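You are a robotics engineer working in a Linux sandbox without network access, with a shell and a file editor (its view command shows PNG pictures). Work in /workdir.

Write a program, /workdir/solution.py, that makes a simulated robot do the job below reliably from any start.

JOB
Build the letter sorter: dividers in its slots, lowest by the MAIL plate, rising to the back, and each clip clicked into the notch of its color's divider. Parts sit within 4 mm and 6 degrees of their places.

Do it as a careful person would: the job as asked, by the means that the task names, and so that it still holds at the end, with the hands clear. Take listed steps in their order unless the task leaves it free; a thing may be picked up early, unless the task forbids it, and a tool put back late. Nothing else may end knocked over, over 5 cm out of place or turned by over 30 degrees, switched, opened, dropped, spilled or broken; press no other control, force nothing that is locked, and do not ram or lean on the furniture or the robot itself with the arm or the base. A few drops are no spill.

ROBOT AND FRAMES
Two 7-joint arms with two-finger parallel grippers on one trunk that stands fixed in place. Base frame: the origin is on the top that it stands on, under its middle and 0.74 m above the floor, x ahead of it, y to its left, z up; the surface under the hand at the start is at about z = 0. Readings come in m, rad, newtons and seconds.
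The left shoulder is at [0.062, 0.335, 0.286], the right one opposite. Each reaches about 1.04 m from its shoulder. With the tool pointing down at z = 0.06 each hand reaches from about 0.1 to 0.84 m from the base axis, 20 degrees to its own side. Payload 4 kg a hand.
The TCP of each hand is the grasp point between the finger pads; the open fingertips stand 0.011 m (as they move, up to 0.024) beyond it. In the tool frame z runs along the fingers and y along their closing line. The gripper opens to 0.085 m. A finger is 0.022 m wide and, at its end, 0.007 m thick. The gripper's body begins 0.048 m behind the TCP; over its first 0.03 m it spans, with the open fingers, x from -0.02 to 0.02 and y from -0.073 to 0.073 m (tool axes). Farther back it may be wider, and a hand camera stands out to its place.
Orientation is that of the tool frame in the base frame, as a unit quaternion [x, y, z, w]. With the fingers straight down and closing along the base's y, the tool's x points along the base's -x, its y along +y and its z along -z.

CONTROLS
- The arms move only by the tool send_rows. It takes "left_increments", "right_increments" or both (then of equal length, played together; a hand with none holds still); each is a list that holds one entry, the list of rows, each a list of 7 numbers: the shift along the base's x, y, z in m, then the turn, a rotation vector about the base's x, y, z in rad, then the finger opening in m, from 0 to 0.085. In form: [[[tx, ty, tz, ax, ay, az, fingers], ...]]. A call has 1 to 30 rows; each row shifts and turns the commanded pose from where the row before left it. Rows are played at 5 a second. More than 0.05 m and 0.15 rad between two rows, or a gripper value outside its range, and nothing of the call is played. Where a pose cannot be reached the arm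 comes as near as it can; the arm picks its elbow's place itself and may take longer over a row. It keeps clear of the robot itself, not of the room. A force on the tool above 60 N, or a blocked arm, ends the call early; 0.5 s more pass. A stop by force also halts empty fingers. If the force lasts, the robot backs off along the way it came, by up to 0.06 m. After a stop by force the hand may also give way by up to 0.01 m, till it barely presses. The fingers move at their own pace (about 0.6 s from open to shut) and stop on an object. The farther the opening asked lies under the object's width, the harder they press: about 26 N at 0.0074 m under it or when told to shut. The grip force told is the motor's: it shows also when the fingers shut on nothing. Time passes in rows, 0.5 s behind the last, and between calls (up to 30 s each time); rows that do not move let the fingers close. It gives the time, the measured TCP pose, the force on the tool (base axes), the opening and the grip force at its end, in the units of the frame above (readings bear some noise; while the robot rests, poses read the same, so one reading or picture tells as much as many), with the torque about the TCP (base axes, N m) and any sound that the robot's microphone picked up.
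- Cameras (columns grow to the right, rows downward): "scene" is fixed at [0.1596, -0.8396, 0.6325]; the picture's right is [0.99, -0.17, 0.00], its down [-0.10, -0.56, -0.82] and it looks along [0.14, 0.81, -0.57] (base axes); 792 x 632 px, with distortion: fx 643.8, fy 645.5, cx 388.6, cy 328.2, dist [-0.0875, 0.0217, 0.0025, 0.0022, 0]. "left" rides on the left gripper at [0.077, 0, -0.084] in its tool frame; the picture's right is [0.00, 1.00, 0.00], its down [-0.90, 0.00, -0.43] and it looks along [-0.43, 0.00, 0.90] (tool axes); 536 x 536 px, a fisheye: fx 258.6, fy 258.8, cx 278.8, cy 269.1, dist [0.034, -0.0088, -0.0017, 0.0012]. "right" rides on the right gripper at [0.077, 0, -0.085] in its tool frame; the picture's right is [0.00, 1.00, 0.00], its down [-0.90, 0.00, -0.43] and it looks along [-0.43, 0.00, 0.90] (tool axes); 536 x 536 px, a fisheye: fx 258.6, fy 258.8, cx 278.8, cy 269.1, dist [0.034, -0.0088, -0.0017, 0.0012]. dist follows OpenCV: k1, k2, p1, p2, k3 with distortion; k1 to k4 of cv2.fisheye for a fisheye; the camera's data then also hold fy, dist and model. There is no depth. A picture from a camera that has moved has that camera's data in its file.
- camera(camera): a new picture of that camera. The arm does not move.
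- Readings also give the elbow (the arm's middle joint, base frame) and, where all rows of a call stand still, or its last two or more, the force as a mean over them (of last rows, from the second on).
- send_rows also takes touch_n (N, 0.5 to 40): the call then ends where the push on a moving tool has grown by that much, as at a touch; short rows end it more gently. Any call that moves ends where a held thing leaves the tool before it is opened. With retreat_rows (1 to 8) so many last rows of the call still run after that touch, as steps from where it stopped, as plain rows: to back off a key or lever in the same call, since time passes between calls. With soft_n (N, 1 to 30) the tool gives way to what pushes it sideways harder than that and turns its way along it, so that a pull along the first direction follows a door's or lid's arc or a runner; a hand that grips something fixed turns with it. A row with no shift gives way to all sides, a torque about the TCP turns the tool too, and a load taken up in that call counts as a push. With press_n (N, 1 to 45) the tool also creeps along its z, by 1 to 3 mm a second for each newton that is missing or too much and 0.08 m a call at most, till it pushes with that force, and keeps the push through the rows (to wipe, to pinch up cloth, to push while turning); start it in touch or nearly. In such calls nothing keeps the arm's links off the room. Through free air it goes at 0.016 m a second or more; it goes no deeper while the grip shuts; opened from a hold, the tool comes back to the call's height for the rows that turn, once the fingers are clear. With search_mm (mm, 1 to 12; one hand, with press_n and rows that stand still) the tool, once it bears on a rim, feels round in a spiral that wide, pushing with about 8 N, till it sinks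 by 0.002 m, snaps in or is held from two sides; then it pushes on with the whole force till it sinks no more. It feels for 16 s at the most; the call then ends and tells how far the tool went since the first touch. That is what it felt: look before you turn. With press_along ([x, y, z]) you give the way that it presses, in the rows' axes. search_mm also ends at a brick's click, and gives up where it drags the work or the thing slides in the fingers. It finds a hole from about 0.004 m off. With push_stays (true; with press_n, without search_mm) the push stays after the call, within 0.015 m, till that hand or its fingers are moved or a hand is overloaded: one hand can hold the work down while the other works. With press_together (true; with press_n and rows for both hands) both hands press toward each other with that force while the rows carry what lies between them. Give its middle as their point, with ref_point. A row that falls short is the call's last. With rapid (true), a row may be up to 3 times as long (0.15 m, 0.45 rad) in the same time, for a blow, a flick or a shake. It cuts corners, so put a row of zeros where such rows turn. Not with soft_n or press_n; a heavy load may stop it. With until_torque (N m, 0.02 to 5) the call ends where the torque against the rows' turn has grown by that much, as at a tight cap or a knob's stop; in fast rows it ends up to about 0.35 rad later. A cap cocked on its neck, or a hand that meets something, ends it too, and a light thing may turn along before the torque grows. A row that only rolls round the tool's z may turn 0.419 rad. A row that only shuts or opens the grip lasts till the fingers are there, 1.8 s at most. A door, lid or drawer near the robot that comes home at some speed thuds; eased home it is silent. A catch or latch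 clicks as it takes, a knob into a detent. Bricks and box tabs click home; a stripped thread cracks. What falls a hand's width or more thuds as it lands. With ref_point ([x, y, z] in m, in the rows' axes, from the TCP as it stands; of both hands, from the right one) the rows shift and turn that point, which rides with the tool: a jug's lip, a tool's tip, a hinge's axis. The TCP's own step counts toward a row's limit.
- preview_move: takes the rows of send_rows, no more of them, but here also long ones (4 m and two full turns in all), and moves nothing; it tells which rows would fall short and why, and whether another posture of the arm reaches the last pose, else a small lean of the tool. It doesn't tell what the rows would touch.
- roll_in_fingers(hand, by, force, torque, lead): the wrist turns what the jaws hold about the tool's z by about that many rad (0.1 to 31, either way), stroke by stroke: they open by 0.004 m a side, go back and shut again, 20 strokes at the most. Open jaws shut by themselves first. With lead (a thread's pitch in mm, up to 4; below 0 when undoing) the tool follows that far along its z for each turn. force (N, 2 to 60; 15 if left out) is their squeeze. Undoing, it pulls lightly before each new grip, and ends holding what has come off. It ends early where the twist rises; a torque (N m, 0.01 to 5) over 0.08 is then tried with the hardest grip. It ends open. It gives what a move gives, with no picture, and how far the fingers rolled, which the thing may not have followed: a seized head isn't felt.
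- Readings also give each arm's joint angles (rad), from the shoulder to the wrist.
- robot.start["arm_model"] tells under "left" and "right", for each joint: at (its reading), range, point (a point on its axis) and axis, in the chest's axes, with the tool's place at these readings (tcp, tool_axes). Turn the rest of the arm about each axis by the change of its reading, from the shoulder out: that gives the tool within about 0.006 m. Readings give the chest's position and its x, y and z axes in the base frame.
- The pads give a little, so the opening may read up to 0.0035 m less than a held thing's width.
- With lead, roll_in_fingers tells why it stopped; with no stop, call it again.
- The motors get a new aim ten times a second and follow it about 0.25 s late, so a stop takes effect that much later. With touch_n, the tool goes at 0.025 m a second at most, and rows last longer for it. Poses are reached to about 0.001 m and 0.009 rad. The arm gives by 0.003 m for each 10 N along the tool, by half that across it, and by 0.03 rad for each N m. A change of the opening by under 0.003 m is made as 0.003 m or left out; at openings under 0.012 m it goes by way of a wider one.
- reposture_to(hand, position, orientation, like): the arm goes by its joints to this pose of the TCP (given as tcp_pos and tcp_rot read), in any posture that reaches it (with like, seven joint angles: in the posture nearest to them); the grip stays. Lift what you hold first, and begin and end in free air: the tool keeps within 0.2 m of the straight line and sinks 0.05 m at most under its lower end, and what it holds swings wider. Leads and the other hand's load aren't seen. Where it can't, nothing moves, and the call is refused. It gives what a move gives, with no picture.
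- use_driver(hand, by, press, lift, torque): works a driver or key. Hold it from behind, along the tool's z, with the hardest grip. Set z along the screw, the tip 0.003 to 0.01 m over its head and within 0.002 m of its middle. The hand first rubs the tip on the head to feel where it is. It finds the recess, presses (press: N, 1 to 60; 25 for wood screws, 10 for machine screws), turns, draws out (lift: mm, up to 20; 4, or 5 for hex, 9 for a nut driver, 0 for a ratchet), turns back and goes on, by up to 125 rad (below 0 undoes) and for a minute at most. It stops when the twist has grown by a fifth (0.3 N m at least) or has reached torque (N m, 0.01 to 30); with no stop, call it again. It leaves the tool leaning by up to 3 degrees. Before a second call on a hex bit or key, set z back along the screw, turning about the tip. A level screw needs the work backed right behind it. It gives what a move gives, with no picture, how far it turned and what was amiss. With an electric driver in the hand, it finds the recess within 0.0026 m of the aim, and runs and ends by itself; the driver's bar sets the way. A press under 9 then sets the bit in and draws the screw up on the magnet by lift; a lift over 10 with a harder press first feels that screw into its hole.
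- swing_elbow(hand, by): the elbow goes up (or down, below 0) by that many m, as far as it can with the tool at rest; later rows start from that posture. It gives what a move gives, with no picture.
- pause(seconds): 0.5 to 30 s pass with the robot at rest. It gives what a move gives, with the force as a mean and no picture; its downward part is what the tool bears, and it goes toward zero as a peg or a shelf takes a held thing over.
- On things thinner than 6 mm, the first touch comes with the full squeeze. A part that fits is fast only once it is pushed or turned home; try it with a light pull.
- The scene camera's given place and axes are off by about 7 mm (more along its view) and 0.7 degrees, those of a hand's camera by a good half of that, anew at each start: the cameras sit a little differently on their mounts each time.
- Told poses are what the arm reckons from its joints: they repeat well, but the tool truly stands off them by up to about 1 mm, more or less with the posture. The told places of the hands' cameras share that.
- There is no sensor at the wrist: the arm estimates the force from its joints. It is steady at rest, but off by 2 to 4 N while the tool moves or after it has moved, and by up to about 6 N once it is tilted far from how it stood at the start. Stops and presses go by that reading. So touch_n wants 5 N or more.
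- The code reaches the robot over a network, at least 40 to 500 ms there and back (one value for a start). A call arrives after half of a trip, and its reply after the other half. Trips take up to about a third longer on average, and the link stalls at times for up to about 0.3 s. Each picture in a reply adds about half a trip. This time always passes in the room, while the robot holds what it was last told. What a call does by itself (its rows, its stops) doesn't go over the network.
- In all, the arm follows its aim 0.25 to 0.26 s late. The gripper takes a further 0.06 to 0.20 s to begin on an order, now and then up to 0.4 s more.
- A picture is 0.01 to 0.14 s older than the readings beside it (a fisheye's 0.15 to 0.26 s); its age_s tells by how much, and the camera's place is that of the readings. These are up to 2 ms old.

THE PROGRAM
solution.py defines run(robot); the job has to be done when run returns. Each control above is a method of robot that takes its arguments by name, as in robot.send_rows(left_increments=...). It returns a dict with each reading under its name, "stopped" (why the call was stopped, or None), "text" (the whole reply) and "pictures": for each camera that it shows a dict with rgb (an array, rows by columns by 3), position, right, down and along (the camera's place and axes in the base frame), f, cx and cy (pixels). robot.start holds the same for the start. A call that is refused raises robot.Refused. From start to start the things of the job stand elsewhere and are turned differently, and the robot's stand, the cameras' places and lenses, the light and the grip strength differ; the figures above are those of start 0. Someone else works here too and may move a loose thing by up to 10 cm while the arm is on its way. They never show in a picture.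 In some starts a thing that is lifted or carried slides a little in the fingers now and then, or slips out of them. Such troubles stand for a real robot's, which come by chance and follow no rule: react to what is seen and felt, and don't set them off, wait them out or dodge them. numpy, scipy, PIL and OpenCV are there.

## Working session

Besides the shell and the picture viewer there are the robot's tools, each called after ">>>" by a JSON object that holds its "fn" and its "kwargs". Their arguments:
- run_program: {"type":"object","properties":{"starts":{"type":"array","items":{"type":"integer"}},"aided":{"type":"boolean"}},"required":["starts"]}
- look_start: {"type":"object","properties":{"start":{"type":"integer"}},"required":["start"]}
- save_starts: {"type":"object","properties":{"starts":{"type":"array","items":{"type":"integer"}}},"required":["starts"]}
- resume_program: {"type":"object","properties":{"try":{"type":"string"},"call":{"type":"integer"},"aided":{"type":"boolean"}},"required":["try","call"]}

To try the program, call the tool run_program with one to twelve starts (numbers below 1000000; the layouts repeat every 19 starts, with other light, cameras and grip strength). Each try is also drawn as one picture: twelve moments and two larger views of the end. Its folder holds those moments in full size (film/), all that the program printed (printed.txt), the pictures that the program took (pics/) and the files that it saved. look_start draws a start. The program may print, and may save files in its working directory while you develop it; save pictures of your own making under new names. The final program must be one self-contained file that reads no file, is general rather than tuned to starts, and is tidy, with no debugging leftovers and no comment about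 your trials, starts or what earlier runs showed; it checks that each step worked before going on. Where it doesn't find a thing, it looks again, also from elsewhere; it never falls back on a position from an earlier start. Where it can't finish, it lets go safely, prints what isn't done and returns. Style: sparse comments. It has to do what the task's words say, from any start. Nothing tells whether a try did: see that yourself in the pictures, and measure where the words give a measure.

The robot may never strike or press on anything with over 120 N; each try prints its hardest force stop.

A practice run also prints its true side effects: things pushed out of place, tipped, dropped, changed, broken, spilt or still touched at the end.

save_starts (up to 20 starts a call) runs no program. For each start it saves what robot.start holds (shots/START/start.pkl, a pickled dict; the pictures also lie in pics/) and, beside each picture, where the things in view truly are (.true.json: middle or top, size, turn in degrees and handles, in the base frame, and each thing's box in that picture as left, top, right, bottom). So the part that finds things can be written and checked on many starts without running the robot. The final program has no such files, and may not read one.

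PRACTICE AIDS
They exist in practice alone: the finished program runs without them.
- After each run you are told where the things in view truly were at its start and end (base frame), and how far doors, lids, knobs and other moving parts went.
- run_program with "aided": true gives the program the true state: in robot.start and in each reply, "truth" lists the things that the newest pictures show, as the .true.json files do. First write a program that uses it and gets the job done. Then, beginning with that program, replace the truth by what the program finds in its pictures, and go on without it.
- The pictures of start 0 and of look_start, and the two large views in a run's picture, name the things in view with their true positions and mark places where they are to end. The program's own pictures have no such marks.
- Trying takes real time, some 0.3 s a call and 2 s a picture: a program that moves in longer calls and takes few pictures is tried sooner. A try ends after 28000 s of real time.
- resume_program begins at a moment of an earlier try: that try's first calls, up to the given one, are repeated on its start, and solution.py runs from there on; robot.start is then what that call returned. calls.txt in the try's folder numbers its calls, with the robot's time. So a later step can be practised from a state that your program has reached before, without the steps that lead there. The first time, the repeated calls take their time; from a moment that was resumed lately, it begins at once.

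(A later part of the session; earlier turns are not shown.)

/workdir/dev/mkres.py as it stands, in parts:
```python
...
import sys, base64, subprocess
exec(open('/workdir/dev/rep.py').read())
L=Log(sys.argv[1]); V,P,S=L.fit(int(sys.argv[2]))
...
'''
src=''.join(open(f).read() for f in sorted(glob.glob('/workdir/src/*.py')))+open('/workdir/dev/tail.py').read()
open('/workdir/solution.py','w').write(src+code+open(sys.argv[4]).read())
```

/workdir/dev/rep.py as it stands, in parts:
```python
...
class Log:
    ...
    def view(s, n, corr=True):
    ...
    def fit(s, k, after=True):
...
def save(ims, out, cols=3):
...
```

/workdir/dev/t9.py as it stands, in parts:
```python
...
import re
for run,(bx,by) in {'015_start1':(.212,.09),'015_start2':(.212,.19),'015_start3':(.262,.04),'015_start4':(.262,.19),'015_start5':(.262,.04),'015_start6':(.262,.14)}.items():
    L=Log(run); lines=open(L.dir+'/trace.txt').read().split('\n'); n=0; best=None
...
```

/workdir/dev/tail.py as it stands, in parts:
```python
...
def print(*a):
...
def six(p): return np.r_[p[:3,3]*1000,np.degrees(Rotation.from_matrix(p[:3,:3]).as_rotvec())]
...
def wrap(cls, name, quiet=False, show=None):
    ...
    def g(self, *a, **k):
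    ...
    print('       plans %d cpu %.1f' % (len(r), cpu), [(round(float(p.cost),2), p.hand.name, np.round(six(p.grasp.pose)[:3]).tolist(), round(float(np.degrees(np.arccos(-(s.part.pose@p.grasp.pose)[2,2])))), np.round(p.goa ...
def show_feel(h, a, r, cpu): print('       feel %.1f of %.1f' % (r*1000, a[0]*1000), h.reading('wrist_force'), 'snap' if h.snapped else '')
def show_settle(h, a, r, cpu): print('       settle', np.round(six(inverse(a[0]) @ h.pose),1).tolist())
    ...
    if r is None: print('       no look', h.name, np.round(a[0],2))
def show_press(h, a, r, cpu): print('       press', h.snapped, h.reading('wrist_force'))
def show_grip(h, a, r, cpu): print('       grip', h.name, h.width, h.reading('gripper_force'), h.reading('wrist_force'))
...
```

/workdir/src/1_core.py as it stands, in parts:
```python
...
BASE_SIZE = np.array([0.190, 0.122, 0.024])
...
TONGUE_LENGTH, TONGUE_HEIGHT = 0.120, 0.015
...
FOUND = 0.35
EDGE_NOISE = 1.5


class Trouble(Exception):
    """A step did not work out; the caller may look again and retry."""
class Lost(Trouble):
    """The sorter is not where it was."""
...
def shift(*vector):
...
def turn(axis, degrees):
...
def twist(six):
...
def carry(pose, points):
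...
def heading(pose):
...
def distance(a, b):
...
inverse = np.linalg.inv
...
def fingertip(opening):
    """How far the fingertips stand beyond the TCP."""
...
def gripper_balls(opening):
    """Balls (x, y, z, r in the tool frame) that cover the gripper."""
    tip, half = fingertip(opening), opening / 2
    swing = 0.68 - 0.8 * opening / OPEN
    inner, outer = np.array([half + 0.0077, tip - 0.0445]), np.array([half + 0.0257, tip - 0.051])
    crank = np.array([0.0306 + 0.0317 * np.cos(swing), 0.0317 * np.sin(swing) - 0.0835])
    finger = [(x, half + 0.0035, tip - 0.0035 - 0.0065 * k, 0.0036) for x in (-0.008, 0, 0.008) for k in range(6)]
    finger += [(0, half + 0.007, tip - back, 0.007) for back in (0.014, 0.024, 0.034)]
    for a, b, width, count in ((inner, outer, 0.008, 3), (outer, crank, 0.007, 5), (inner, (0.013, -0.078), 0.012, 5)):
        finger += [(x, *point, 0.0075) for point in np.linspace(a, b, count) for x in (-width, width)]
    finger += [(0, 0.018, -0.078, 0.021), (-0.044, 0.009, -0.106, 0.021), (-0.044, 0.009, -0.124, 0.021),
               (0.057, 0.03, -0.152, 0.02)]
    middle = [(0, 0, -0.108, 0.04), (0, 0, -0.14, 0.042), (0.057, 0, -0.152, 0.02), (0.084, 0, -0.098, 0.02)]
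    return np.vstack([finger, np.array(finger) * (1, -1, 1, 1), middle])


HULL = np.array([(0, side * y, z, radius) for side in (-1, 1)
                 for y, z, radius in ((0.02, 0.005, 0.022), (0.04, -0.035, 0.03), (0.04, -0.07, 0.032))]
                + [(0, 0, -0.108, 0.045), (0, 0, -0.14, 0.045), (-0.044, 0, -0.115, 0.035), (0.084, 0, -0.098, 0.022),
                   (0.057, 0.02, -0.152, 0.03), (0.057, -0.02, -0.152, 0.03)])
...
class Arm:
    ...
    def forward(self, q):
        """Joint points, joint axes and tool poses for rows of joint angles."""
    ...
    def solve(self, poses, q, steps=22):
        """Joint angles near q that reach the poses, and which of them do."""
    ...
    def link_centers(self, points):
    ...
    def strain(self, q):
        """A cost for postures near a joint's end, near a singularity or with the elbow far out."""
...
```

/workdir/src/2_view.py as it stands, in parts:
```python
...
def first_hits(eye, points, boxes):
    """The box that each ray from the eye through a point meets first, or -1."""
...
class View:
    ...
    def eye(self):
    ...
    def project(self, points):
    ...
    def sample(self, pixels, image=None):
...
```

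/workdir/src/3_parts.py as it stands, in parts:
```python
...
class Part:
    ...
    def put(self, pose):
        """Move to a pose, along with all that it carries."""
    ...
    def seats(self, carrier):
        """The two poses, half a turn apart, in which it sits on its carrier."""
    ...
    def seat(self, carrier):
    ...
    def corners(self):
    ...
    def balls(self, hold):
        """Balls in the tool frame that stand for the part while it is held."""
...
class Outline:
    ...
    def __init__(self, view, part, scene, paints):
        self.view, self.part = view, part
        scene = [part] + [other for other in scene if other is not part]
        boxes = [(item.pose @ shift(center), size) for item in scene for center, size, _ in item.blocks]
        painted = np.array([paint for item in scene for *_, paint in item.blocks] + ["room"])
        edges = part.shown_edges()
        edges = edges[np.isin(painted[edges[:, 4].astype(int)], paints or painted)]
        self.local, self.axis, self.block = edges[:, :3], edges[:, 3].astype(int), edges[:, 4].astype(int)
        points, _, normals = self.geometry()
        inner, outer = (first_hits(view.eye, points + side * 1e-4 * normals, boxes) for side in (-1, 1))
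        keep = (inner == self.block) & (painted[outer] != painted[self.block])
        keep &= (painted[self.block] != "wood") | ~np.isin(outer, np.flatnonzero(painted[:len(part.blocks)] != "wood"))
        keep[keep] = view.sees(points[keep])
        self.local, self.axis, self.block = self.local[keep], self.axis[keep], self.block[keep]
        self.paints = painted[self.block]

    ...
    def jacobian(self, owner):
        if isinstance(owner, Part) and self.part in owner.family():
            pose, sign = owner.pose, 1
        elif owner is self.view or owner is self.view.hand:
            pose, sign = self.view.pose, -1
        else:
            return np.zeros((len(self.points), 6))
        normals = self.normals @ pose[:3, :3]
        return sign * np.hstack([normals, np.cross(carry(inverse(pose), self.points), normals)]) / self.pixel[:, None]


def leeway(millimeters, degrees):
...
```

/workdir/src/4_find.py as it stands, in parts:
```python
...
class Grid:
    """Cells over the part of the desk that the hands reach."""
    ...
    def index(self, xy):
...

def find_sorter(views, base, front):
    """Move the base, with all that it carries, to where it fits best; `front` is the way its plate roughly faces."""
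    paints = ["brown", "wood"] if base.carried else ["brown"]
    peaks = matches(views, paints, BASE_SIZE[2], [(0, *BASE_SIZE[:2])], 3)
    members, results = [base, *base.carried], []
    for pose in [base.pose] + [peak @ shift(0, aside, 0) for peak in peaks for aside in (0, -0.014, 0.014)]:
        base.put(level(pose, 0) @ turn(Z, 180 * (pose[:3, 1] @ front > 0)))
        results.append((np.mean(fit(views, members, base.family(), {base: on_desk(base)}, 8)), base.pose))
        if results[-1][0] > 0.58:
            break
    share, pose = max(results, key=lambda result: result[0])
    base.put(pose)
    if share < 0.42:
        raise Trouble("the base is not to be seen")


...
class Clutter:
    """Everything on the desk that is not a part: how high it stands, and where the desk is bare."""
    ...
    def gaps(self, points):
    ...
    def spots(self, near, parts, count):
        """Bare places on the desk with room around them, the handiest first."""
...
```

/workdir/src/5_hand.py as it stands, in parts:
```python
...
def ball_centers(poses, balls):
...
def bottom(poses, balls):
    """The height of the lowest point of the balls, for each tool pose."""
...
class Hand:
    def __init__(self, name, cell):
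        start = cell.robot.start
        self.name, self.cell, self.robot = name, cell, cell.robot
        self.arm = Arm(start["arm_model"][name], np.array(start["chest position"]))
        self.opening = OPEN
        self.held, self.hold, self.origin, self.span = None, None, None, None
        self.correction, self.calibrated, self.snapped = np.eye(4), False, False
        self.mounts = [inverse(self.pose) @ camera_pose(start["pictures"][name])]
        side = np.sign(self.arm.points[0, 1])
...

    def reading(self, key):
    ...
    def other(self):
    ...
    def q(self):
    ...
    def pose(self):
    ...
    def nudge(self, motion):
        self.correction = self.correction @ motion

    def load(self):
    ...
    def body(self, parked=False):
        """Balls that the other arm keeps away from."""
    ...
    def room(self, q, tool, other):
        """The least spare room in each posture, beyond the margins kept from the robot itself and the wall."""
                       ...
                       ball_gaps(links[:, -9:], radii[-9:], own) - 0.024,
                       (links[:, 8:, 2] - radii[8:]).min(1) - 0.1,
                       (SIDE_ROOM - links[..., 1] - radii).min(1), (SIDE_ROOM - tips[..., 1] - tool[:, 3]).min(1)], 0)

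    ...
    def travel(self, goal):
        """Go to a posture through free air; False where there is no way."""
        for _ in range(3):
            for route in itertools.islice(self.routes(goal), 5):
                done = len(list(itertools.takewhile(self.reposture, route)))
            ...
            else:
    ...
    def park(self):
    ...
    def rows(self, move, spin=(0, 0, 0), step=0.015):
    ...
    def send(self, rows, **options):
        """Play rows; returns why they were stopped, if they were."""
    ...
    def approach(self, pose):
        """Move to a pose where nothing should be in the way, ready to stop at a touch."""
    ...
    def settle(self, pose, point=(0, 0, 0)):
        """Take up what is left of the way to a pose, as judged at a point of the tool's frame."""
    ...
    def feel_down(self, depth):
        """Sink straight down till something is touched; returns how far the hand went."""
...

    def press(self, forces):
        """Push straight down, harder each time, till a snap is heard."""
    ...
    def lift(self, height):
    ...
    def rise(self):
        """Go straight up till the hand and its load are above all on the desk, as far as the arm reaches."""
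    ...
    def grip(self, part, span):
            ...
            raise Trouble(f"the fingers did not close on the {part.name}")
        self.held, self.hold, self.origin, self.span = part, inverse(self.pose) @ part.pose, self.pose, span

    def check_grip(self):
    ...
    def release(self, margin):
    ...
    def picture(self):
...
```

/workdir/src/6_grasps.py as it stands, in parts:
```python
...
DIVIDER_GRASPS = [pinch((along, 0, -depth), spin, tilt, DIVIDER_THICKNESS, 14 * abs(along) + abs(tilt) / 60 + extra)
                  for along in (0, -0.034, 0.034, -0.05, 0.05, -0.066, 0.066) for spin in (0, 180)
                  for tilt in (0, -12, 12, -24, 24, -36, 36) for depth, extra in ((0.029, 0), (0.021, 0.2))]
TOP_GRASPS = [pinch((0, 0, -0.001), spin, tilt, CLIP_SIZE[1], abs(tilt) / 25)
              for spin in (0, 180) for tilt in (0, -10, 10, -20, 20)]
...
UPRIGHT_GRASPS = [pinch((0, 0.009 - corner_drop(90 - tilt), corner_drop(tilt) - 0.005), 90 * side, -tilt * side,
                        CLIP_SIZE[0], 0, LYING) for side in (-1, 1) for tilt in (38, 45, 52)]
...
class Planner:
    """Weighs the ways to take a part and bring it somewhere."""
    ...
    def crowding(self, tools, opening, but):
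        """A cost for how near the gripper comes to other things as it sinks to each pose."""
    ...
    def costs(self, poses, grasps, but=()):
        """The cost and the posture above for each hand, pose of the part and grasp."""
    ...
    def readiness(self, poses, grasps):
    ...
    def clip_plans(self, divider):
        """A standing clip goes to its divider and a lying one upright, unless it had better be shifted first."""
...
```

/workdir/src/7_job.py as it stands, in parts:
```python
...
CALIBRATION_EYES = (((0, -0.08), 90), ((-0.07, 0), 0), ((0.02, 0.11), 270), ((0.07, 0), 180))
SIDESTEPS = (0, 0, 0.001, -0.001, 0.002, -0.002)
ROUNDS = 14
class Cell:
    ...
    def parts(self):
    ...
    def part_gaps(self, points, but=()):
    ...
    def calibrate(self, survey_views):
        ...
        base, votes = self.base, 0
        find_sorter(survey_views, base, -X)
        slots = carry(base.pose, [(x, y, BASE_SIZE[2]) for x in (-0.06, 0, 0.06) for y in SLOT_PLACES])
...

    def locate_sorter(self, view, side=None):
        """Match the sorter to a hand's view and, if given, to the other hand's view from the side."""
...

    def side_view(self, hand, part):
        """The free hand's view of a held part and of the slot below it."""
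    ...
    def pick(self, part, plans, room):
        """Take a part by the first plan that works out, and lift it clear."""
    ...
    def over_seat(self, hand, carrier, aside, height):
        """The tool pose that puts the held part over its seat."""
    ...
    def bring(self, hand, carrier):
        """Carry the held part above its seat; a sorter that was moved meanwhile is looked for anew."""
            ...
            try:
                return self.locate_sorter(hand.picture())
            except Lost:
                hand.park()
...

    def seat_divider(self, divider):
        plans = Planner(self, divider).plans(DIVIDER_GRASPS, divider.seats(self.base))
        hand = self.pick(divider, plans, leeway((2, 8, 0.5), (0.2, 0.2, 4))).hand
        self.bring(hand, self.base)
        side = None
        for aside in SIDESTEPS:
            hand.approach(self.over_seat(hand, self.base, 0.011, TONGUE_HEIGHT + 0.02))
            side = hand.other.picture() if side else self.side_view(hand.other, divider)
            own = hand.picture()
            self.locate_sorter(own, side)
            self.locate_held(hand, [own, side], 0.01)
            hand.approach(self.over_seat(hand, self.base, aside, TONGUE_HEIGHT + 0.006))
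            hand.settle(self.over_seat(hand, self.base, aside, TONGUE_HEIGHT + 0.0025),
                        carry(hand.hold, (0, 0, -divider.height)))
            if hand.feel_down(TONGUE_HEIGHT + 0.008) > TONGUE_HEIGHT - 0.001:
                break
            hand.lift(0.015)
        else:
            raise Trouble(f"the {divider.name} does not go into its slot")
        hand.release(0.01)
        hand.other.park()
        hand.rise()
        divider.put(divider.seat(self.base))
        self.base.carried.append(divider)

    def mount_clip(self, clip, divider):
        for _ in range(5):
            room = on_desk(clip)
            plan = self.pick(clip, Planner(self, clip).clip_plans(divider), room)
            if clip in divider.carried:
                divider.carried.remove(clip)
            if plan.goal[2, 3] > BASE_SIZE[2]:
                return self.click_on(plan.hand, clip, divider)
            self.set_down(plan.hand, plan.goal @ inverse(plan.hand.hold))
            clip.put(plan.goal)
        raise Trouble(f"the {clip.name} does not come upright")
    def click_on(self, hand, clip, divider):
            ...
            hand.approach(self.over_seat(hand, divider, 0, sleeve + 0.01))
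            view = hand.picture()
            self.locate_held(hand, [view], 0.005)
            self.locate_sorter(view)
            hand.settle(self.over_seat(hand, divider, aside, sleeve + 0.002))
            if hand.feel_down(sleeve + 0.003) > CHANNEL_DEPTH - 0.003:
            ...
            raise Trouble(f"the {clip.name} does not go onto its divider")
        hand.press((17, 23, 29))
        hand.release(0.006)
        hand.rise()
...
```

```bash
cd /workdir; awk '$2>=325 && $2<=385' runs/015_start6/calls.txt | tr '\n' ';'; echo; grep -B3 -A3 "search 2.5" runs/016_start4/trace.txt | tail -1 | cut -c330-900; grep -A12 "seat_divider blue" runs/015_start2/trace.txt | grep -v fit; for s in 2 3 4 5 6; do grep -h "surveyed\|calibrated" runs/015_start$s/trace.txt | cut -c1-150 | head -3; done
```

```text
153 325.7 s send_rows;154 326.8 s send_rows;155 327.8 s send_rows;156 328.9 s send_rows;157 329.9 s send_rows;158 331.6 s send_rows;159 334.6 s send_rows;160 338.1 s reposture_to;161 339.5 s pause;162 339.8 s camera;163 345.4 s send_rows;164 347.9 s reposture_to;165 349.2 s pause;166 349.5 s camera;167 351.0 s pause;168 351.3 s camera;169 353.4 s send_rows;170 354.5 s send_rows;171 355.5 s send_rows;172 356.6 s send_rows;173 357.6 s send_rows;174 358.6 s send_rows;175 360.2 s send_rows;176 361.2 s send_rows;177 362.6 s send_rows;178 363.9 s pause;179 364.3 s camera;180 365.7 s pause;181 366.1 s camera;182 368.2 s send_rows;183 369.4 s send_rows;184 370.4 s send_rows;185 371.4 s send_rows;186 372.5 s send_rows;187 373.5 s send_rows;188 375.1 s send_rows;189 376.3 s send_rows;190 377.7 s send_rows;

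   446 seat_divider blue divider
       plans 327 cpu 1.1 [(0.41, 'right', [0.0, 0.0, 3.0], 0, [0.25, 0.19, 0.12])]
       settle [-0.3, 0.1, 0.1, -0.0, 0.2, 0.1]
       settle [-0.2, -0.0, -0.0, 0.0, 0.1, 0.1]
       grip right 0.004 28.7 [-0.3, 0.4, -1.5]
   470 bring right base
       no look left [0.41 0.23 0.19]
       no look left [0.42 0.29 0.2 ]
--
   646 seat_divider blue divider
       plans 327 cpu 1.1 [(0.41, 'right', [0.0, 0.0, 3.0], 0, [0.25, 0.19, 0.12])]
       settle [0.8, -0.0, -0.3, -0.2, -0.1, -0.1]
       settle [-0.3, 0.1, 0.3, 0.0, -0.1, -0.2]
       grip right 0.004 29.1 [-1.3, 2.0, -0.5]
   684 bring right base
       no look left [0.41 0.23 0.19]
       no look left [0.42 0.29 0.2 ]
   142 calibrated views..16 [[1.8, 0.2, -2.47, 0.11, -0.49, 0.23], [-0.2, -3.15, 5.04, -0.26, 0.23, 0.29]] [-1.    0.01 -0.  ]
   142 surveyed cpu 21 views..16 corr [[1.8, 0.2, -2.5, 0.1, -0.5, 0.2], [-0.2, -3.2, 5.0, -0.3, 0.2, 0.3]]
   646 surveyed cpu 9 views..69 corr [[1.8, 0.2, -2.5, 0.1, -0.5, 0.2], [-0.2, -3.2, 5.0, -0.3, 0.2, 0.3]]
   142 calibrated views..16 [[-0.45, -0.18, -7.12, -0.47, -0.1, -0.3], [2.52, -3.91, -11.87, -0.02, 0.36, -0.22]] [-1. -0. -0.]
   142 surveyed cpu 23 views..16 corr [[-0.4, -0.2, -7.1, -0.5, -0.1, -0.3], [2.5, -3.9, -11.9, -0.0, 0.4, -0.2]]
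   494 surveyed cpu 8 views..51 corr [[-0.4, -0.2, -7.1, -0.5, -0.1, -0.3], [2.5, -3.9, -11.9, -0.0, 0.4, -0.2]]
   137 calibrated views..16 [[1.56, -2.98, 6.71, 0.25, 0.08, -0.06], [-0.73, -4.44, -2.19, -0.46, 0.21, -0.07]] [-1. -0. -0.]
   137 surveyed cpu 21 views..16 corr [[1.6, -3.0, 6.7, 0.2, 0.1, -0.1], [-0.7, -4.4, -2.2, -0.5, 0.2, -0.1]]
   550 surveyed cpu 9 views..57 corr [[1.6, -3.0, 6.7, 0.2, 0.1, -0.1], [-0.7, -4.4, -2.2, -0.5, 0.2, -0.1]]
   162 calibrated views..16 [[-2.23, 1.44, 8.43, 0.16, 0.19, -0.24], [-0.27, -2.55, -9.1, -0.61, -0.02, -0.37]] [-1. -0. -0.]
   162 surveyed cpu 22 views..16 corr [[-2.2, 1.4, 8.4, 0.2, 0.2, -0.2], [-0.3, -2.5, -9.1, -0.6, -0.0, -0.4]]
   638 surveyed cpu 10 views..57 corr [[-2.2, 1.4, 8.4, 0.2, 0.2, -0.2], [-0.3, -2.5, -9.1, -0.6, -0.0, -0.4]]
   150 calibrated views..16 [[-3.43, 5.4, 2.16, 0.32, -0.04, -0.25], [3.0, -0.55, -3.76, -0.45, 0.16, 0.07]] [-1. -0.  0.]
   150 surveyed cpu 21 views..16 corr [[-3.4, 5.4, 2.2, 0.3, -0.0, -0.2], [3.0, -0.6, -3.8, -0.5, 0.2, 0.1]]
   454 surveyed cpu 8 views..42 corr [[-3.4, 5.4, 2.2, 0.3, -0.0, -0.2], [3.0, -0.6, -3.8, -0.5, 0.2, 0.1]]
```

```bash
cd /workdir/dev; cat >> rep.py <<'EOF'
def surveyed(L, first, last, k):
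    """cell with the scene of fit k and a survey made of views first..last"""
    c=L.cell; V0,P,S=L.fit(k); by={p.name:p for p in S}
    c.base=by['base']; c.front=-c.base.pose[:3,1]; c.dividers=sorted([p for p in S if isinstance(p,Divider)],key=lambda d:d.height)
    c.clips={p.color:p for p in S if isinstance(p,Clip)}
    V=[L.view(n) for n in range(first,last+1)]
    for h in c.hands: h.correction=L.D['views'][-1 if L.D['views'][-1]['hand']==h.name else max(i for i,v in enumerate(L.D['views']) if v['hand']==h.name)]['corr'].copy()
    return c,V
def clutter_image(c):
    C=c.clutter; im=np.zeros((*C.heights.shape,3),np.uint8)
    im[...,0]=np.clip(C.heights*1700,0,255); im[...,1]=np.clip(C.bare*4000,0,200); im[...,2]=(C.heights>0)*90
    im=cv2.resize(im,None,fx=3,fy=3,interpolation=cv2.INTER_NEAREST)
    for p in c.parts():
        cv2.polylines(im,[cv2.convexHull(((p.corners()[:,:2]-Grid.LOW)/0.005*3+1)[:,::-1].astype(np.int32))],True,(255,255,255),1)
    return np.ascontiguousarray(im[::-1,::-1])
EOF
cat > t10.py <<'EOF'
exec(open('/workdir/dev/rep.py').read())
L=Log('015_start4'); c,V=surveyed(L,49,57,45)
d=c.dividers[3]; d.put(d.seat(c.base)); c.base.carried.append(d)
c.clutter=Clutter(V,c.parts())
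save([clutter_image(c)],'a.png',1)
clip=c.clips['red']; P=Planner(c,clip)
tools=np.array([clip.pose@g.pose for g in UPRIGHT_GRASPS]); balls=gripper_balls(0.054)
print(bottom(tools,balls), P.crowding(tools,0.054,[clip]))
ce=ball_centers(tools,balls)
print((c.part_gaps(ce,[clip])-balls[:,3]).min(1),(c.clutter.gaps(ce)-balls[:,3]).min(1))
print(c.clutter.spots(clip.pose[:3,3],[p for p in c.parts() if p is not clip],5))
print([ (six(t)[:3], t[:3,2]) for t in tools])
EOF
python t10.py
```

```text
[ 0.01  0.    0.    0.01  0.   -0.  ] [0.64 1.09 1.77 0.79 2.59  inf]
[0.03 0.03 0.03 0.03 0.03 0.03] [ 0.01  0.01  0.    0.01 -0.   -0.01]
[array([ 0.16, -0.13]), array([ 0.3 , -0.36]), array([ 0.32, -0.32]), array([ 0.16, -0.17]), array([ 0.34, -0.36])]
[(array([ 315.64, -161.83,   26.84]), array([-0.12, -0.6 , -0.79])), (array([ 315.87, -160.67,   26.01]), array([-0.14, -0.69, -0.71])), (array([ 316.04, -159.86,   24.83]), array([-0.16, -0.77, -0.62])), (array([ 315.64, -161.83,   26.84]), array([-0.12, -0.6 , -0.79])), (array([ 315.87, -160.67,   26.01]), array([-0.14, -0.69, -0.71])), (array([ 316.04, -159.86,   24.83]), array([-0.16, -0.77, -0.62]))]
```

```bash
cd /workdir/dev; cat >> t10.py <<'EOF'
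print(P.costs([clip.pose],UPRIGHT_GRASPS)[0])
goals=P.spots(True,5); print(len(goals), P.readiness(goals,TOP_GRASPS))
tools=np.array([goals[1]@g.pose for g in TOP_GRASPS]); print(bottom(tools,gripper_balls(0.028))*1000)
tools=np.array([goals[1]@g.pose for g in UPRIGHT_GRASPS]); print(bottom(tools,gripper_balls(0.054))*1000,[t[:3,2] for t in tools])
print(P.clip_plans(c.dividers[0])[:1])
EOF
python t10.py | tail -12; grep -A12 mount_clip ../runs/015_start4/trace.txt | head -12
```

```text
[ 0.01  0.    0.    0.01  0.   -0.  ] [0.64 1.09 1.77 0.79 2.59  inf]
[0.03 0.03 0.03 0.03 0.03 0.03] [ 0.01  0.01  0.    0.01 -0.   -0.01]
[array([ 0.16, -0.13]), array([ 0.3 , -0.36]), array([ 0.32, -0.32]), array([ 0.16, -0.17]), array([ 0.34, -0.36])]
[(array([ 315.64, -161.83,   26.84]), array([-0.12, -0.6 , -0.79])), (array([ 315.87, -160.67,   26.01]), array([-0.14, -0.69, -0.71])), (array([ 316.04, -159.86,   24.83]), array([-0.16, -0.77, -0.62])), (array([ 315.64, -161.83,   26.84]), array([-0.12, -0.6 , -0.79])), (array([ 315.87, -160.67,   26.01]), array([-0.14, -0.69, -0.71])), (array([ 316.04, -159.86,   24.83]), array([-0.16, -0.77, -0.62]))]
[[[inf inf inf inf inf inf]]

 [[inf inf inf inf inf inf]]]
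60 [0.   0.52 0.6  0.   0.31 0.   0.68 0.65 0.01 0.47 0.03 0.81 0.79 0.03 0.44 0.01 0.5  0.59 0.01 0.34 0.01 0.45 0.41 0.01 0.32 0.02 0.55 0.41 0.02 0.33 0.   0.52 0.6  0.   0.31 0.   0.68 0.65 0.01
 0.47 0.03 0.81 0.79 0.03 0.44 0.01 0.5  0.59 0.01 0.34 0.01 0.45 0.41 0.01 0.32 0.02 0.55 0.41 0.02 0.33]
[12.01 10.56 10.56  9.03  9.03 12.01 10.56 10.56  9.03  9.03]
[0.25 6.13 6.33 5.84 6.13 6.33] [array([-0.  , -0.79, -0.62]), array([-0.  , -0.71, -0.71]), array([-0.  , -0.62, -0.79]), array([ 0.  , -0.79, -0.62]), array([ 0.  , -0.71, -0.71]), array([ 0.  , -0.62, -0.79])]
[]
   550 mount_clip red clip red divider
       plans 0 cpu 0.0 []
       plans 0 cpu 0.1 []
       plans 0 cpu 0.0 []
       plans 0 cpu 0.1 []
Looking again: no hand can take the red clip.
   550 back_off 
       other posture right [-0.62 -0.01 -0.13  2.01 -0.    1.14 -2.65] [-0.39 -0.02  0.09  2.02  0.01  1.14 -2.66]
   646 surveyed cpu 8 views..66 corr [[1.6, -3.0, 6.7, 0.2, 0.1, -0.1], [-0.7, -4.4, -2.2, -0.5, 0.2, -0.1]]
        base  [264.1 189.9   0.1] yaw -89.6 up [0. 0. 1.] ['red divider', 'yellow divider', 'green divider', 'blue divider']
        red divider 0.065 [220.2 189.7  74.1] yaw -89.8 up [0. 0. 1.] []
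        yellow divider 0.081 [248.3 190.   90.1] yaw -89.7 up [ 0. -0.  1.] []
```

View /workdir/tmp/a.png

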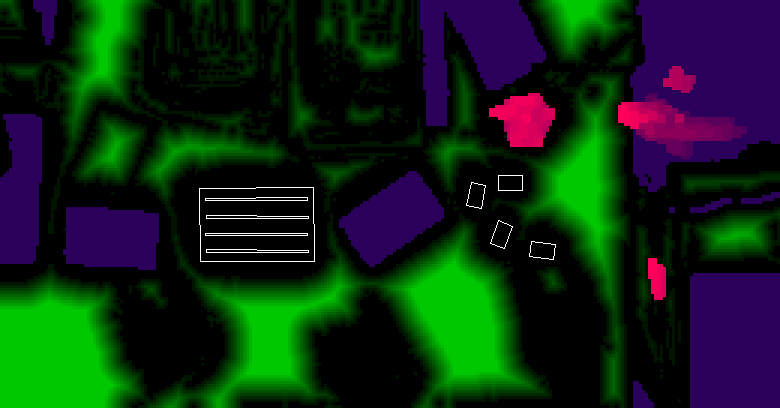

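```bash
cd /workdir/dev; cat >> t10.py <<'EOF'
print('----')
tools=np.array([clip.pose@g.pose for g in UPRIGHT_GRASPS])[[1,4]]
for h in c.hands:
    seeds=h.arm.seeds(tools); q,good=h.arm.solve(np.repeat(tools,5,0),seeds.reshape(-1,7)); print(h.name,good,h.arm.strain(q),h.room(q,HULL,h.other.body(True))*1000)
    pts=h.arm.forward(q)[0]; links=h.arm.link_centers(pts); print((links[:,8:,2]-h.arm.radii[8:]).min(1), pts[0,:,2]); print(q[[2,7]])
print(h.arm.low,h.arm.high)
EOF
python t10.py | sed -n '/----/,$p'
```

```text
----
right [ True  True  True  True  True  True  True  True  True  True] [ inf 0.04 0.11 0.17 0.21 0.1  0.06 0.01 0.07 0.11] [-17.65 -17.64 -17.64 -34.91 -59.02 -17.52 -17.52 -17.52 -17.52 -17.52]
[0.08 0.08 0.08 0.08 0.08 0.08 0.08 0.08 0.08 0.08] [0.16 0.29 0.29 0.3  0.26 0.24 0.13]
[[ 1.36  1.1   0.75  1.73 -0.23  1.19 -2.33]
 [ 0.93  0.96  0.04  1.71  0.31  1.21  0.25]]
left [ True  True  True  True  True  True  True  True  True  True] [0.47 0.83 0.9  0.87 0.04 0.89 0.77 0.05 0.04 0.1 ] [-17.5  -17.5  -17.5  -17.5  -17.5  -17.52 -17.52 -17.52 -17.52 -17.52]
[0.08 0.08 0.08 0.08 0.08 0.08 0.08 0.08 0.08 0.08] [0.16 0.29 0.4  0.51 0.34 0.24 0.13]
[[ 0.2   1.13 -0.83  1.97  0.06 -0.09  1.19]
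 [ 0.5   0.94 -0.35  1.98 -1.87  0.43 -0.21]]
[-3.05 -2.2  -3.05  0.03 -3.05 -2.04 -3.05] [3.05 2.2  3.05 2.53 3.05 2.04 3.05]
```

```bash
cd /workdir; python - <<'EOF'
def sub(p,pairs):
    s=open(p).read()
    for a,b in pairs:
        assert a in s,(p,a)
        s=s.replace(a,b)
    open(p,'w').write(s)
sub('src/1_core.py',[("EDGE_NOISE = 1.5\n","EDGE_NOISE = 1.5\nFOCUS = 0.145\n"),
("middle = [(0, 0, -0.108, 0.04), (0, 0, -0.14, 0.042), (0.057, 0, -0.152, 0.02), (0.084, 0, -0.098, 0.02)]",
 "middle = [(0, 0, -0.108, 0.04), (0.057, 0, -0.152, 0.02), (0.084, 0, -0.098, 0.02)]\n    middle += [(0, 0, -back, 0.043) for back in (0.14, 0.18, 0.22)]")])
sub('src/3_parts.py',[('''        inner, outer = (first_hits(view.eye, points + side * 1e-4 * normals, boxes) for side in (-1, 1))
        keep = (inner == self.block) & (painted[outer] != painted[self.block])
''','''        normals *= np.linalg.norm(points - view.eye, axis=1, keepdims=True) / view.focal.mean()
        within, inner, outer, beyond = (first_hits(view.eye, points + pixels * normals, boxes)
                                        for pixels in (-1.5, -0.1, 0.1, 2.5))
        keep = (inner == self.block) & (painted[outer] != painted[self.block])
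        keep &= (painted[within] == painted[inner]) & (painted[beyond] == painted[outer])
'''),
('''        elif owner is self.view or owner is self.view.hand:
            pose, sign = self.view.pose, -1
''','''        elif owner is self.view:
            pose, sign = self.view.pose, -1
        elif owner is self.view.hand:
            pose, sign = self.view.tool @ shift(0, 0, FOCUS), -1
''')])
sub('src/4_find.py',[('''    base.put(pose)
    if share < 0.42:
        raise Trouble("the base is not to be seen")
''','''    base.put(pose)
    if share < least:
        raise Trouble("the base is not to be seen")
'''),("def find_sorter(views, base, front):","def find_sorter(views, base, front, least=0.42):"),
('''    members, results = [base, *base.carried], []
''','''    members, results = [base, *base.carried], []
    for divider in base.carried:
        divider.put(divider.seat(base))
''')])
sub('src/5_hand.py',[('''        self.correction = self.correction @ motion
''','''        """Correct the camera's place, by a motion about the spot at which it was calibrated."""
        pivot = inverse(self.mount) @ shift(0, 0, FOCUS)
        self.correction = pivot @ motion @ inverse(pivot) @ self.correction
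'''),
("(links[:, 8:, 2] - radii[8:]).min(1) - 0.1,","(links[:, 8:-5, 2] - radii[8:-5]).min(1) - 0.14,"),
("        for _ in range(5):\n            miss","        for _ in range(3):\n            miss"),
("self.correction, self.calibrated, self.snapped = np.eye(4), False, False","self.correction, self.snapped = np.eye(4), False"),
('''    def press(self, forces):''','''    def search(self, force):
        """Feel around on a rim for the way down; returns how far the hand sank."""
        height = self.pose[2, 3]
        self.send(self.rows((0, 0, 0)) * 2, press_n=force, press_along=[0, 0, -1], search_mm=4)
        return height - self.pose[2, 3]

    def press(self, forces):'''),
('''        self.held, self.hold, self.origin, self.span = part, inverse(self.pose) @ part.pose, self.pose, span
''','''        hold = inverse(self.pose) @ part.pose
        self.hold = twist(np.r_[0, 0, 0, np.cross(hold[:3, :3] @ hold[1, :3].round(), Y)]) @ hold
        self.hold[1, 3] = 0
        self.held, self.origin, self.span = part, self.pose, span
''')])
s=open('src/7_job.py').read()
a=s.index('    def locate_sorter'); b=s.index('    def side_view')
s=s[:a]+'''    def locate_sorter(self, views):
        """Match the sorter to the working hand's view, which comes first; other views may give a little."""
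        free = {self.base: leeway((8, 8, 0.7), (0, 0, 3))} | {view: leeway(1, 0.15) for view in views[1:]}
        members = [self.base, *self.base.carried]
        for divider in self.base.carried:
            divider.put(divider.seat(self.base))
        fit(views, members, self.parts(), free, 12)
        free.update({divider: leeway((0.5, 0.5, 0.1), (0.5, 0, 0.3)) for divider in self.base.carried})
        if np.mean(fit(views, members, self.parts(), free, 5)) < FOUND:
            raise Lost("the sorter is not where it was")

    def locate_held(self, hand, views, slide):
        """Find how the part sits in the fingers, where it may have slid or swung.

        It lies flat between the pads, so what it seems to do across them is an error of the camera."""
        part, tool, correction = hand.held, views[0].tool, hand.correction
        free = {part: leeway((slide, 0, slide), (0, 10, 0)), hand: leeway(0, (0.4, 0, 0.4))}
        grip, results = shift(0, 0, 0.012), []
        for down, swing in ((0, 0), (slide, 0), (0, 10), (0, -10), (slide, 20), (slide, -20), (2 * slide, 0)):
            part.put(tool @ grip @ shift(0, 0, down / 1000) @ turn(Y, swing) @ inverse(grip) @ hand.hold)
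            hand.correction = correction
            results.append((fit(views, [part], self.parts(), free, 14)[0], inverse(tool) @ part.pose, hand.correction))
            if results[-1][0] > 0.65:
                break
        share, *found = max(results, key=lambda result: result[0])
        hand.hold, hand.correction = found if share > FOUND else (hand.hold, correction)
        part.put(tool @ hand.hold)
        if share <= FOUND:
            raise Trouble(f"the {part.name} is not to be seen in the fingers")

    def measure_up(self, hand, views, slide):
        self.locate_sorter(views)
        self.locate_held(hand, views, slide)
        self.locate_sorter(views)

'''+s[b:]
a=s.index('    def seat_divider'); b=s.index('    def mount_clip')
s=s[:a]+'''    def seat_divider(self, divider):
        plans = Planner(self, divider).plans(DIVIDER_GRASPS, divider.seats(self.base))
        hand = self.pick(divider, plans, leeway((2, 8, 0.5), (0.2, 0.2, 4))).hand
        self.bring(hand, self.base)
        side = None
        for aside in SIDESTEPS:
            hand.approach(self.over_seat(hand, self.base, 0.022, TONGUE_HEIGHT + 0.02))
            side = hand.other.picture() if side else self.side_view(hand.other, divider)
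            self.measure_up(hand, [hand.picture(), side], 10)
            hand.approach(self.over_seat(hand, self.base, aside, TONGUE_HEIGHT + 0.006))
            hand.settle(self.over_seat(hand, self.base, aside, TONGUE_HEIGHT + 0.0025),
                        carry(hand.hold, (0, 0, -divider.height)))
            sunk = hand.feel_down(TONGUE_HEIGHT + 0.008)
            if sunk < TONGUE_HEIGHT - 0.001:
                sunk += hand.search(8)
            if sunk > TONGUE_HEIGHT - 0.001 and self.is_in_slot(hand, side):
                break
            hand.lift(sunk + 0.012)
        else:
            raise Trouble(f"the {divider.name} does not go into its slot")
        hand.release(0.01)
        hand.other.park()
        hand.rise()
        divider.put(divider.seat(self.base))
        self.base.carried.append(divider)

    def is_in_slot(self, hand, last_view):
        view, divider = hand.other.picture(), hand.held
        view.offset = last_view.offset
        divider.put(hand.pose @ hand.hold)
        share = fit([view], [divider], self.parts(), {divider: leeway((5, 0, 5), (0, 5, 0))}, 14)[0]
        tongue = carry(inverse(self.base.pose) @ divider.pose, [(x, 0, -divider.height) for x in (-0.06, 0.06)])
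        return share > FOUND and tongue[:, 2].max() < BASE_SIZE[2] - TONGUE_HEIGHT + 0.005

'''+s[b:]
open('src/7_job.py','w').write(s)
sub('src/7_job.py',[("find_sorter(survey_views, base, -X)","find_sorter(survey_views, base, -X, 0.1)"),
("return self.locate_sorter(hand.picture())","return self.locate_sorter([hand.picture()])"),
("        self.locate_sorter(hand.picture())\n        goal","        self.locate_sorter([hand.picture()])\n        goal"),
('''            view = hand.picture()
            self.locate_held(hand, [view], 0.005)
            self.locate_sorter(view)
''','''            self.measure_up(hand, [hand.picture()], 4)
'''),
('''        hand.press((17, 23, 29))
''','''        hand.press((17, 23))
        if not hand.snapped:
            hand.search(23)
'''),
("SIDESTEPS = (0, 0, 0.001, -0.001, 0.002, -0.002)","SIDESTEPS = (0, 0, 0.0015, -0.0015, 0)"),
])
sub('dev/tail.py',[("def show_feel(h, a, r, cpu): print('       feel %.1f of %.1f' % (r*1000, a[0]*1000), h.reading('wrist_force'), 'snap' if h.snapped else '')",
"""def off_seat(h):
    if not h.held: return ''
    p=h.held; c=h.cell; carrier=c.base if isinstance(p,Divider) else next((d for d in c.base.carried if d.color==p.color),None)
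    if carrier is None: return ''
    pose=h.pose@h.hold; seat=max(p.seats(carrier),key=lambda s:s[:3,0]@pose[:3,0])
    if distance(pose,seat)>0.04: return ''
    low=(0,0,-p.height) if isinstance(p,Divider) else (0,0,-0.0125)
    return 'off '+str(np.round((carry(pose,low)-carry(seat,low))@c.base.pose[:3,:3]*1000,1).tolist())
def show_feel(h, a, r, cpu): print('       feel %.1f of %.1f' % (r*1000, a[0]*1000), off_seat(h), 'snap' if h.snapped else '')
def show_search(h, a, r, cpu): print('       search %.1f' % (r*1000), off_seat(h), 'snap' if h.snapped else '', (h.cell.reply['stopped'] or '')[30:150])
def show_in(c, a, r, cpu): print('       in slot', r)
def show_held(c, a, r, cpu): print('       held', np.round(six(a[0].hold),1).tolist(), 'corr', np.round(six(a[0].correction),2).tolist())
wrap(Hand,'search',False,show_search); wrap(Cell,'is_in_slot',False,show_in); wrap(Cell,'locate_held',False,show_held)
_cg = Hand.check_grip
def check_grip(self):
    if self.held and self.width < self.span - 0.003:
        print('       SLIP at %.1f' % self.cell.reply['t'], self.held.name, 'tcp', np.round(self.pose[:3,3]*1000), 'from', np.round(self.origin[:3,3]*1000), self.cell.reply['stopped'], [l for l in self.cell.reply['text'].split('\\n') if 'heard' in l])
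    _cg(self)
Hand.check_grip = check_grip"""),
("print('       press', h.snapped, h.reading('wrist_force'))","print('       press', h.snapped, off_seat(h), h.reading('wrist_force'))")])
EOF
cat > dev/t11.py <<'EOF'
exec(open('/workdir/dev/rep.py').read())
import re
_fit=fit
def fit(*a,**k):
    r=_fit(*a,**k); SH.append([round(float(s),2) for s in r]); return r
for run,(bx,by) in {'015_start1':(.212,.09),'015_start2':(.212,.19),'015_start4':(.262,.19),'015_start5':(.262,.04)}.items():
    L=Log(run); seen=set()
    for k,F in enumerate(L.D['fits']):
        if len(F['views'])==2 and F['parts'][0][0]=='Divider' and F['parts'][0][1] not in seen:
            seen.add(F['parts'][0][1]); V,P,S=L.fit(k,False); c=L.cell; d=P[0]; h=V[0].hand; SH=[]
            c.base=[p for p in S if p.name=='base'][0]; c.dividers=[p for p in S if isinstance(p,Divider)]
            hold=inverse(V[0].tool)@d.pose
            h.hold=twist(np.r_[0,0,0,np.cross(hold[:3,:3]@hold[1,:3].round(),Y)])@hold; h.hold[1,3]=0; h.held=d; d.put(V[0].tool@h.hold); c0=h.correction
            c.measure_up(h,V,10)
            print(run[-1],d.color[0],h.name[0],'dcorr',six(h.correction)-six(c0),'base',np.round((c.base.pose[:3,3]-(bx,by,0))*1000,1),'%.2f'%heading(c.base.pose),SH[2:3],SH[-1])
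EOF
cd dev; python t11.py;  python t10.py | grep -A3 Plan | cut -c1-200 | head -3
```

```text
1 r l dcorr [-1.81  0.   -0.    0.    0.44 -0.06] base [-0.2 -0.5  1.2] -90.14 [[0.89]] [0.94]
1 y r dcorr [-0.8  -0.02  0.   -0.    0.12  0.47] base [ 1.  -1.3 -0.7] -90.13 [[0.9]] [0.91, 0.67]
2 r r dcorr [-2.4  -0.   -0.01  0.    0.55  0.1 ] base [ 1.2 -0.3  1.4] -90.11 [[0.85]] [0.92]
2 y l dcorr [-0.9   0.    0.    0.    0.25 -0.24] base [0.7 0.8 0.2] -90.00 [[0.93]] [0.92, 0.79]
2 g r dcorr [-2.29  0.   -0.01  0.    0.53  0.05] base [ 1.1 -0.4  0.1] -90.23 [[0.85]] [0.95, 0.66, 0.75]
2 b r dcorr [-2.53  0.   -0.01  0.    0.57  0.26] base [1.4 0.3 0.1] -90.36 [[0.88]] [0.82, 0.88, 0.63, 0.64]
4 r r dcorr [-1.59 -0.   -0.01 -0.    0.38  0.05] base [-0.5 -1.   1.5] -90.05 [[0.7]] [0.93]
4 y l dcorr [-0.2  -0.    0.   -0.    0.03  0.1 ] base [ 0.2 -1.   0.3] -89.84 [[0.88]] [0.9, 0.81]
4 g l dcorr [ 0.25 -0.   -0.   -0.   -0.07  0.05] base [ 0.5 -0.5  1.1] -90.03 [[0.88]] [0.89, 0.74, 0.84]
4 b r dcorr [-1.89 -0.   -0.01 -0.    0.46  0.  ] base [-0.4 -0.4 -0. ] -89.89 [[0.84]] [0.82, 0.89, 0.74, 0.79]
5 r l dcorr [-1.12 -0.    0.   -0.    0.22  0.31] base [-1.  -0.4  1.1] -90.22 [[0.81]] [0.94]
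5 y r dcorr [-0.82 -0.01  0.01 -0.    0.17  0.23] base [ 0.2 -0.5  0.6] -90.14 [[0.84]] [0.94, 0.86]
5 g r dcorr [-0.56 -0.01  0.01 -0.    0.11  0.21] base [ 0.1 -0.5  0.4] -90.12 [[0.83]] [0.94, 0.84, 0.78]
5 b l dcorr [-1.31  0.    0.   -0.    0.29  0.1 ] base [-0.5 -1.1  0.3] -89.82 [[0.9]] [0.82, 0.81, 0.6, 0.69]
[Plan(cost=np.float64(1.1180054887760416), hand=<__main__.Hand object at 0x7f9e1926efd0>, grasp=Grasp(pose=array([[-0.  , -1.  ,  0.  , -0.  ],
       [-0.62,  0.  , -0.79,  0.02],
       [ 0.79, -0.  , -0.62,  0.01],
```

```bash
cd /workdir/dev; cat > t12.py <<'EOF'
exec(open('/workdir/dev/rep.py').read())
def mid(v,x,z,lo,hi):
    ys=np.arange(lo,hi,0.00005)
    def prof(sg,d): return np.mean([v.sample(v.project(carry(v.tool,np.c_[np.full(len(ys),x),sg*ys+d,np.full(len(ys),z+dz)]))[None])[0].mean(-1) for dz in (-.001,0,.001)],0)
    out=[]
    for sg in (1,-1):
        g=np.abs(ndimage.gaussian_filter1d(prof(sg,0),4,order=1)); out.append(ys[g.argmax()])
    return (out[0]-out[1])/2*1000,(out[0]+out[1])/2*1000
for s in range(1,7):
    L=Log('015_start%d'%s); N=len(L.D['views'])
    for hn in ('right','left'):
        corr=[v for v in L.D['views'] if v['hand']==hn][-1]['corr']; A=[];B=[]
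        for n,vv in enumerate(L.D['views']):
            if vv['hand']!=hn: continue
            w=vv['reply'][hn+'_gripper_width']
            if w>0.08 and len(A)<12:
                v=L.view(n); v.hand.correction=corr; A.append(mid(v,0.011,fingertip(0.085)-0.004,0.046,0.056))
            if w<0.006:
                v=L.view(n); v.hand.correction=corr; B.append(mid(v,0.011,fingertip(0.004)-0.004,0.006,0.013))
        print(s,hn,'open',np.median(A,0),'closed',np.median(B,0) if B else '',len(B))
EOF
python t12.py
```

```text
1 right open [ 0.96 49.5 ] closed [1.37 8.8 ] 7
1 left open [ 0.81 49.41] closed [0.47 8.1 ] 2
2 right open [ 0.29 49.48] closed [1.37 8.32] 17
2 left open [ 0.03 49.8 ] closed [0.37 8.25] 5
3 right open [ 0.91 49.85] closed [0.8 8.2] 9
3 left open [ 0.76 50.03] closed [0.59 8.29] 2
4 right open [ 0.78 48.85] closed [0.87 8.15] 9
4 left open [ 0.29 50.21] closed [0.25 8.3 ] 5
5 right open [ 1.11 49.3 ] closed [0.55 8.47] 5
5 left open [ 0.63 49.68] closed [0.75 8.1 ] 9
6 right open [ 0.19 49.35] closed [-1.5   9.35] 7
6 left open [ 0.63 49.56] closed [0.55 7.92] 3
```

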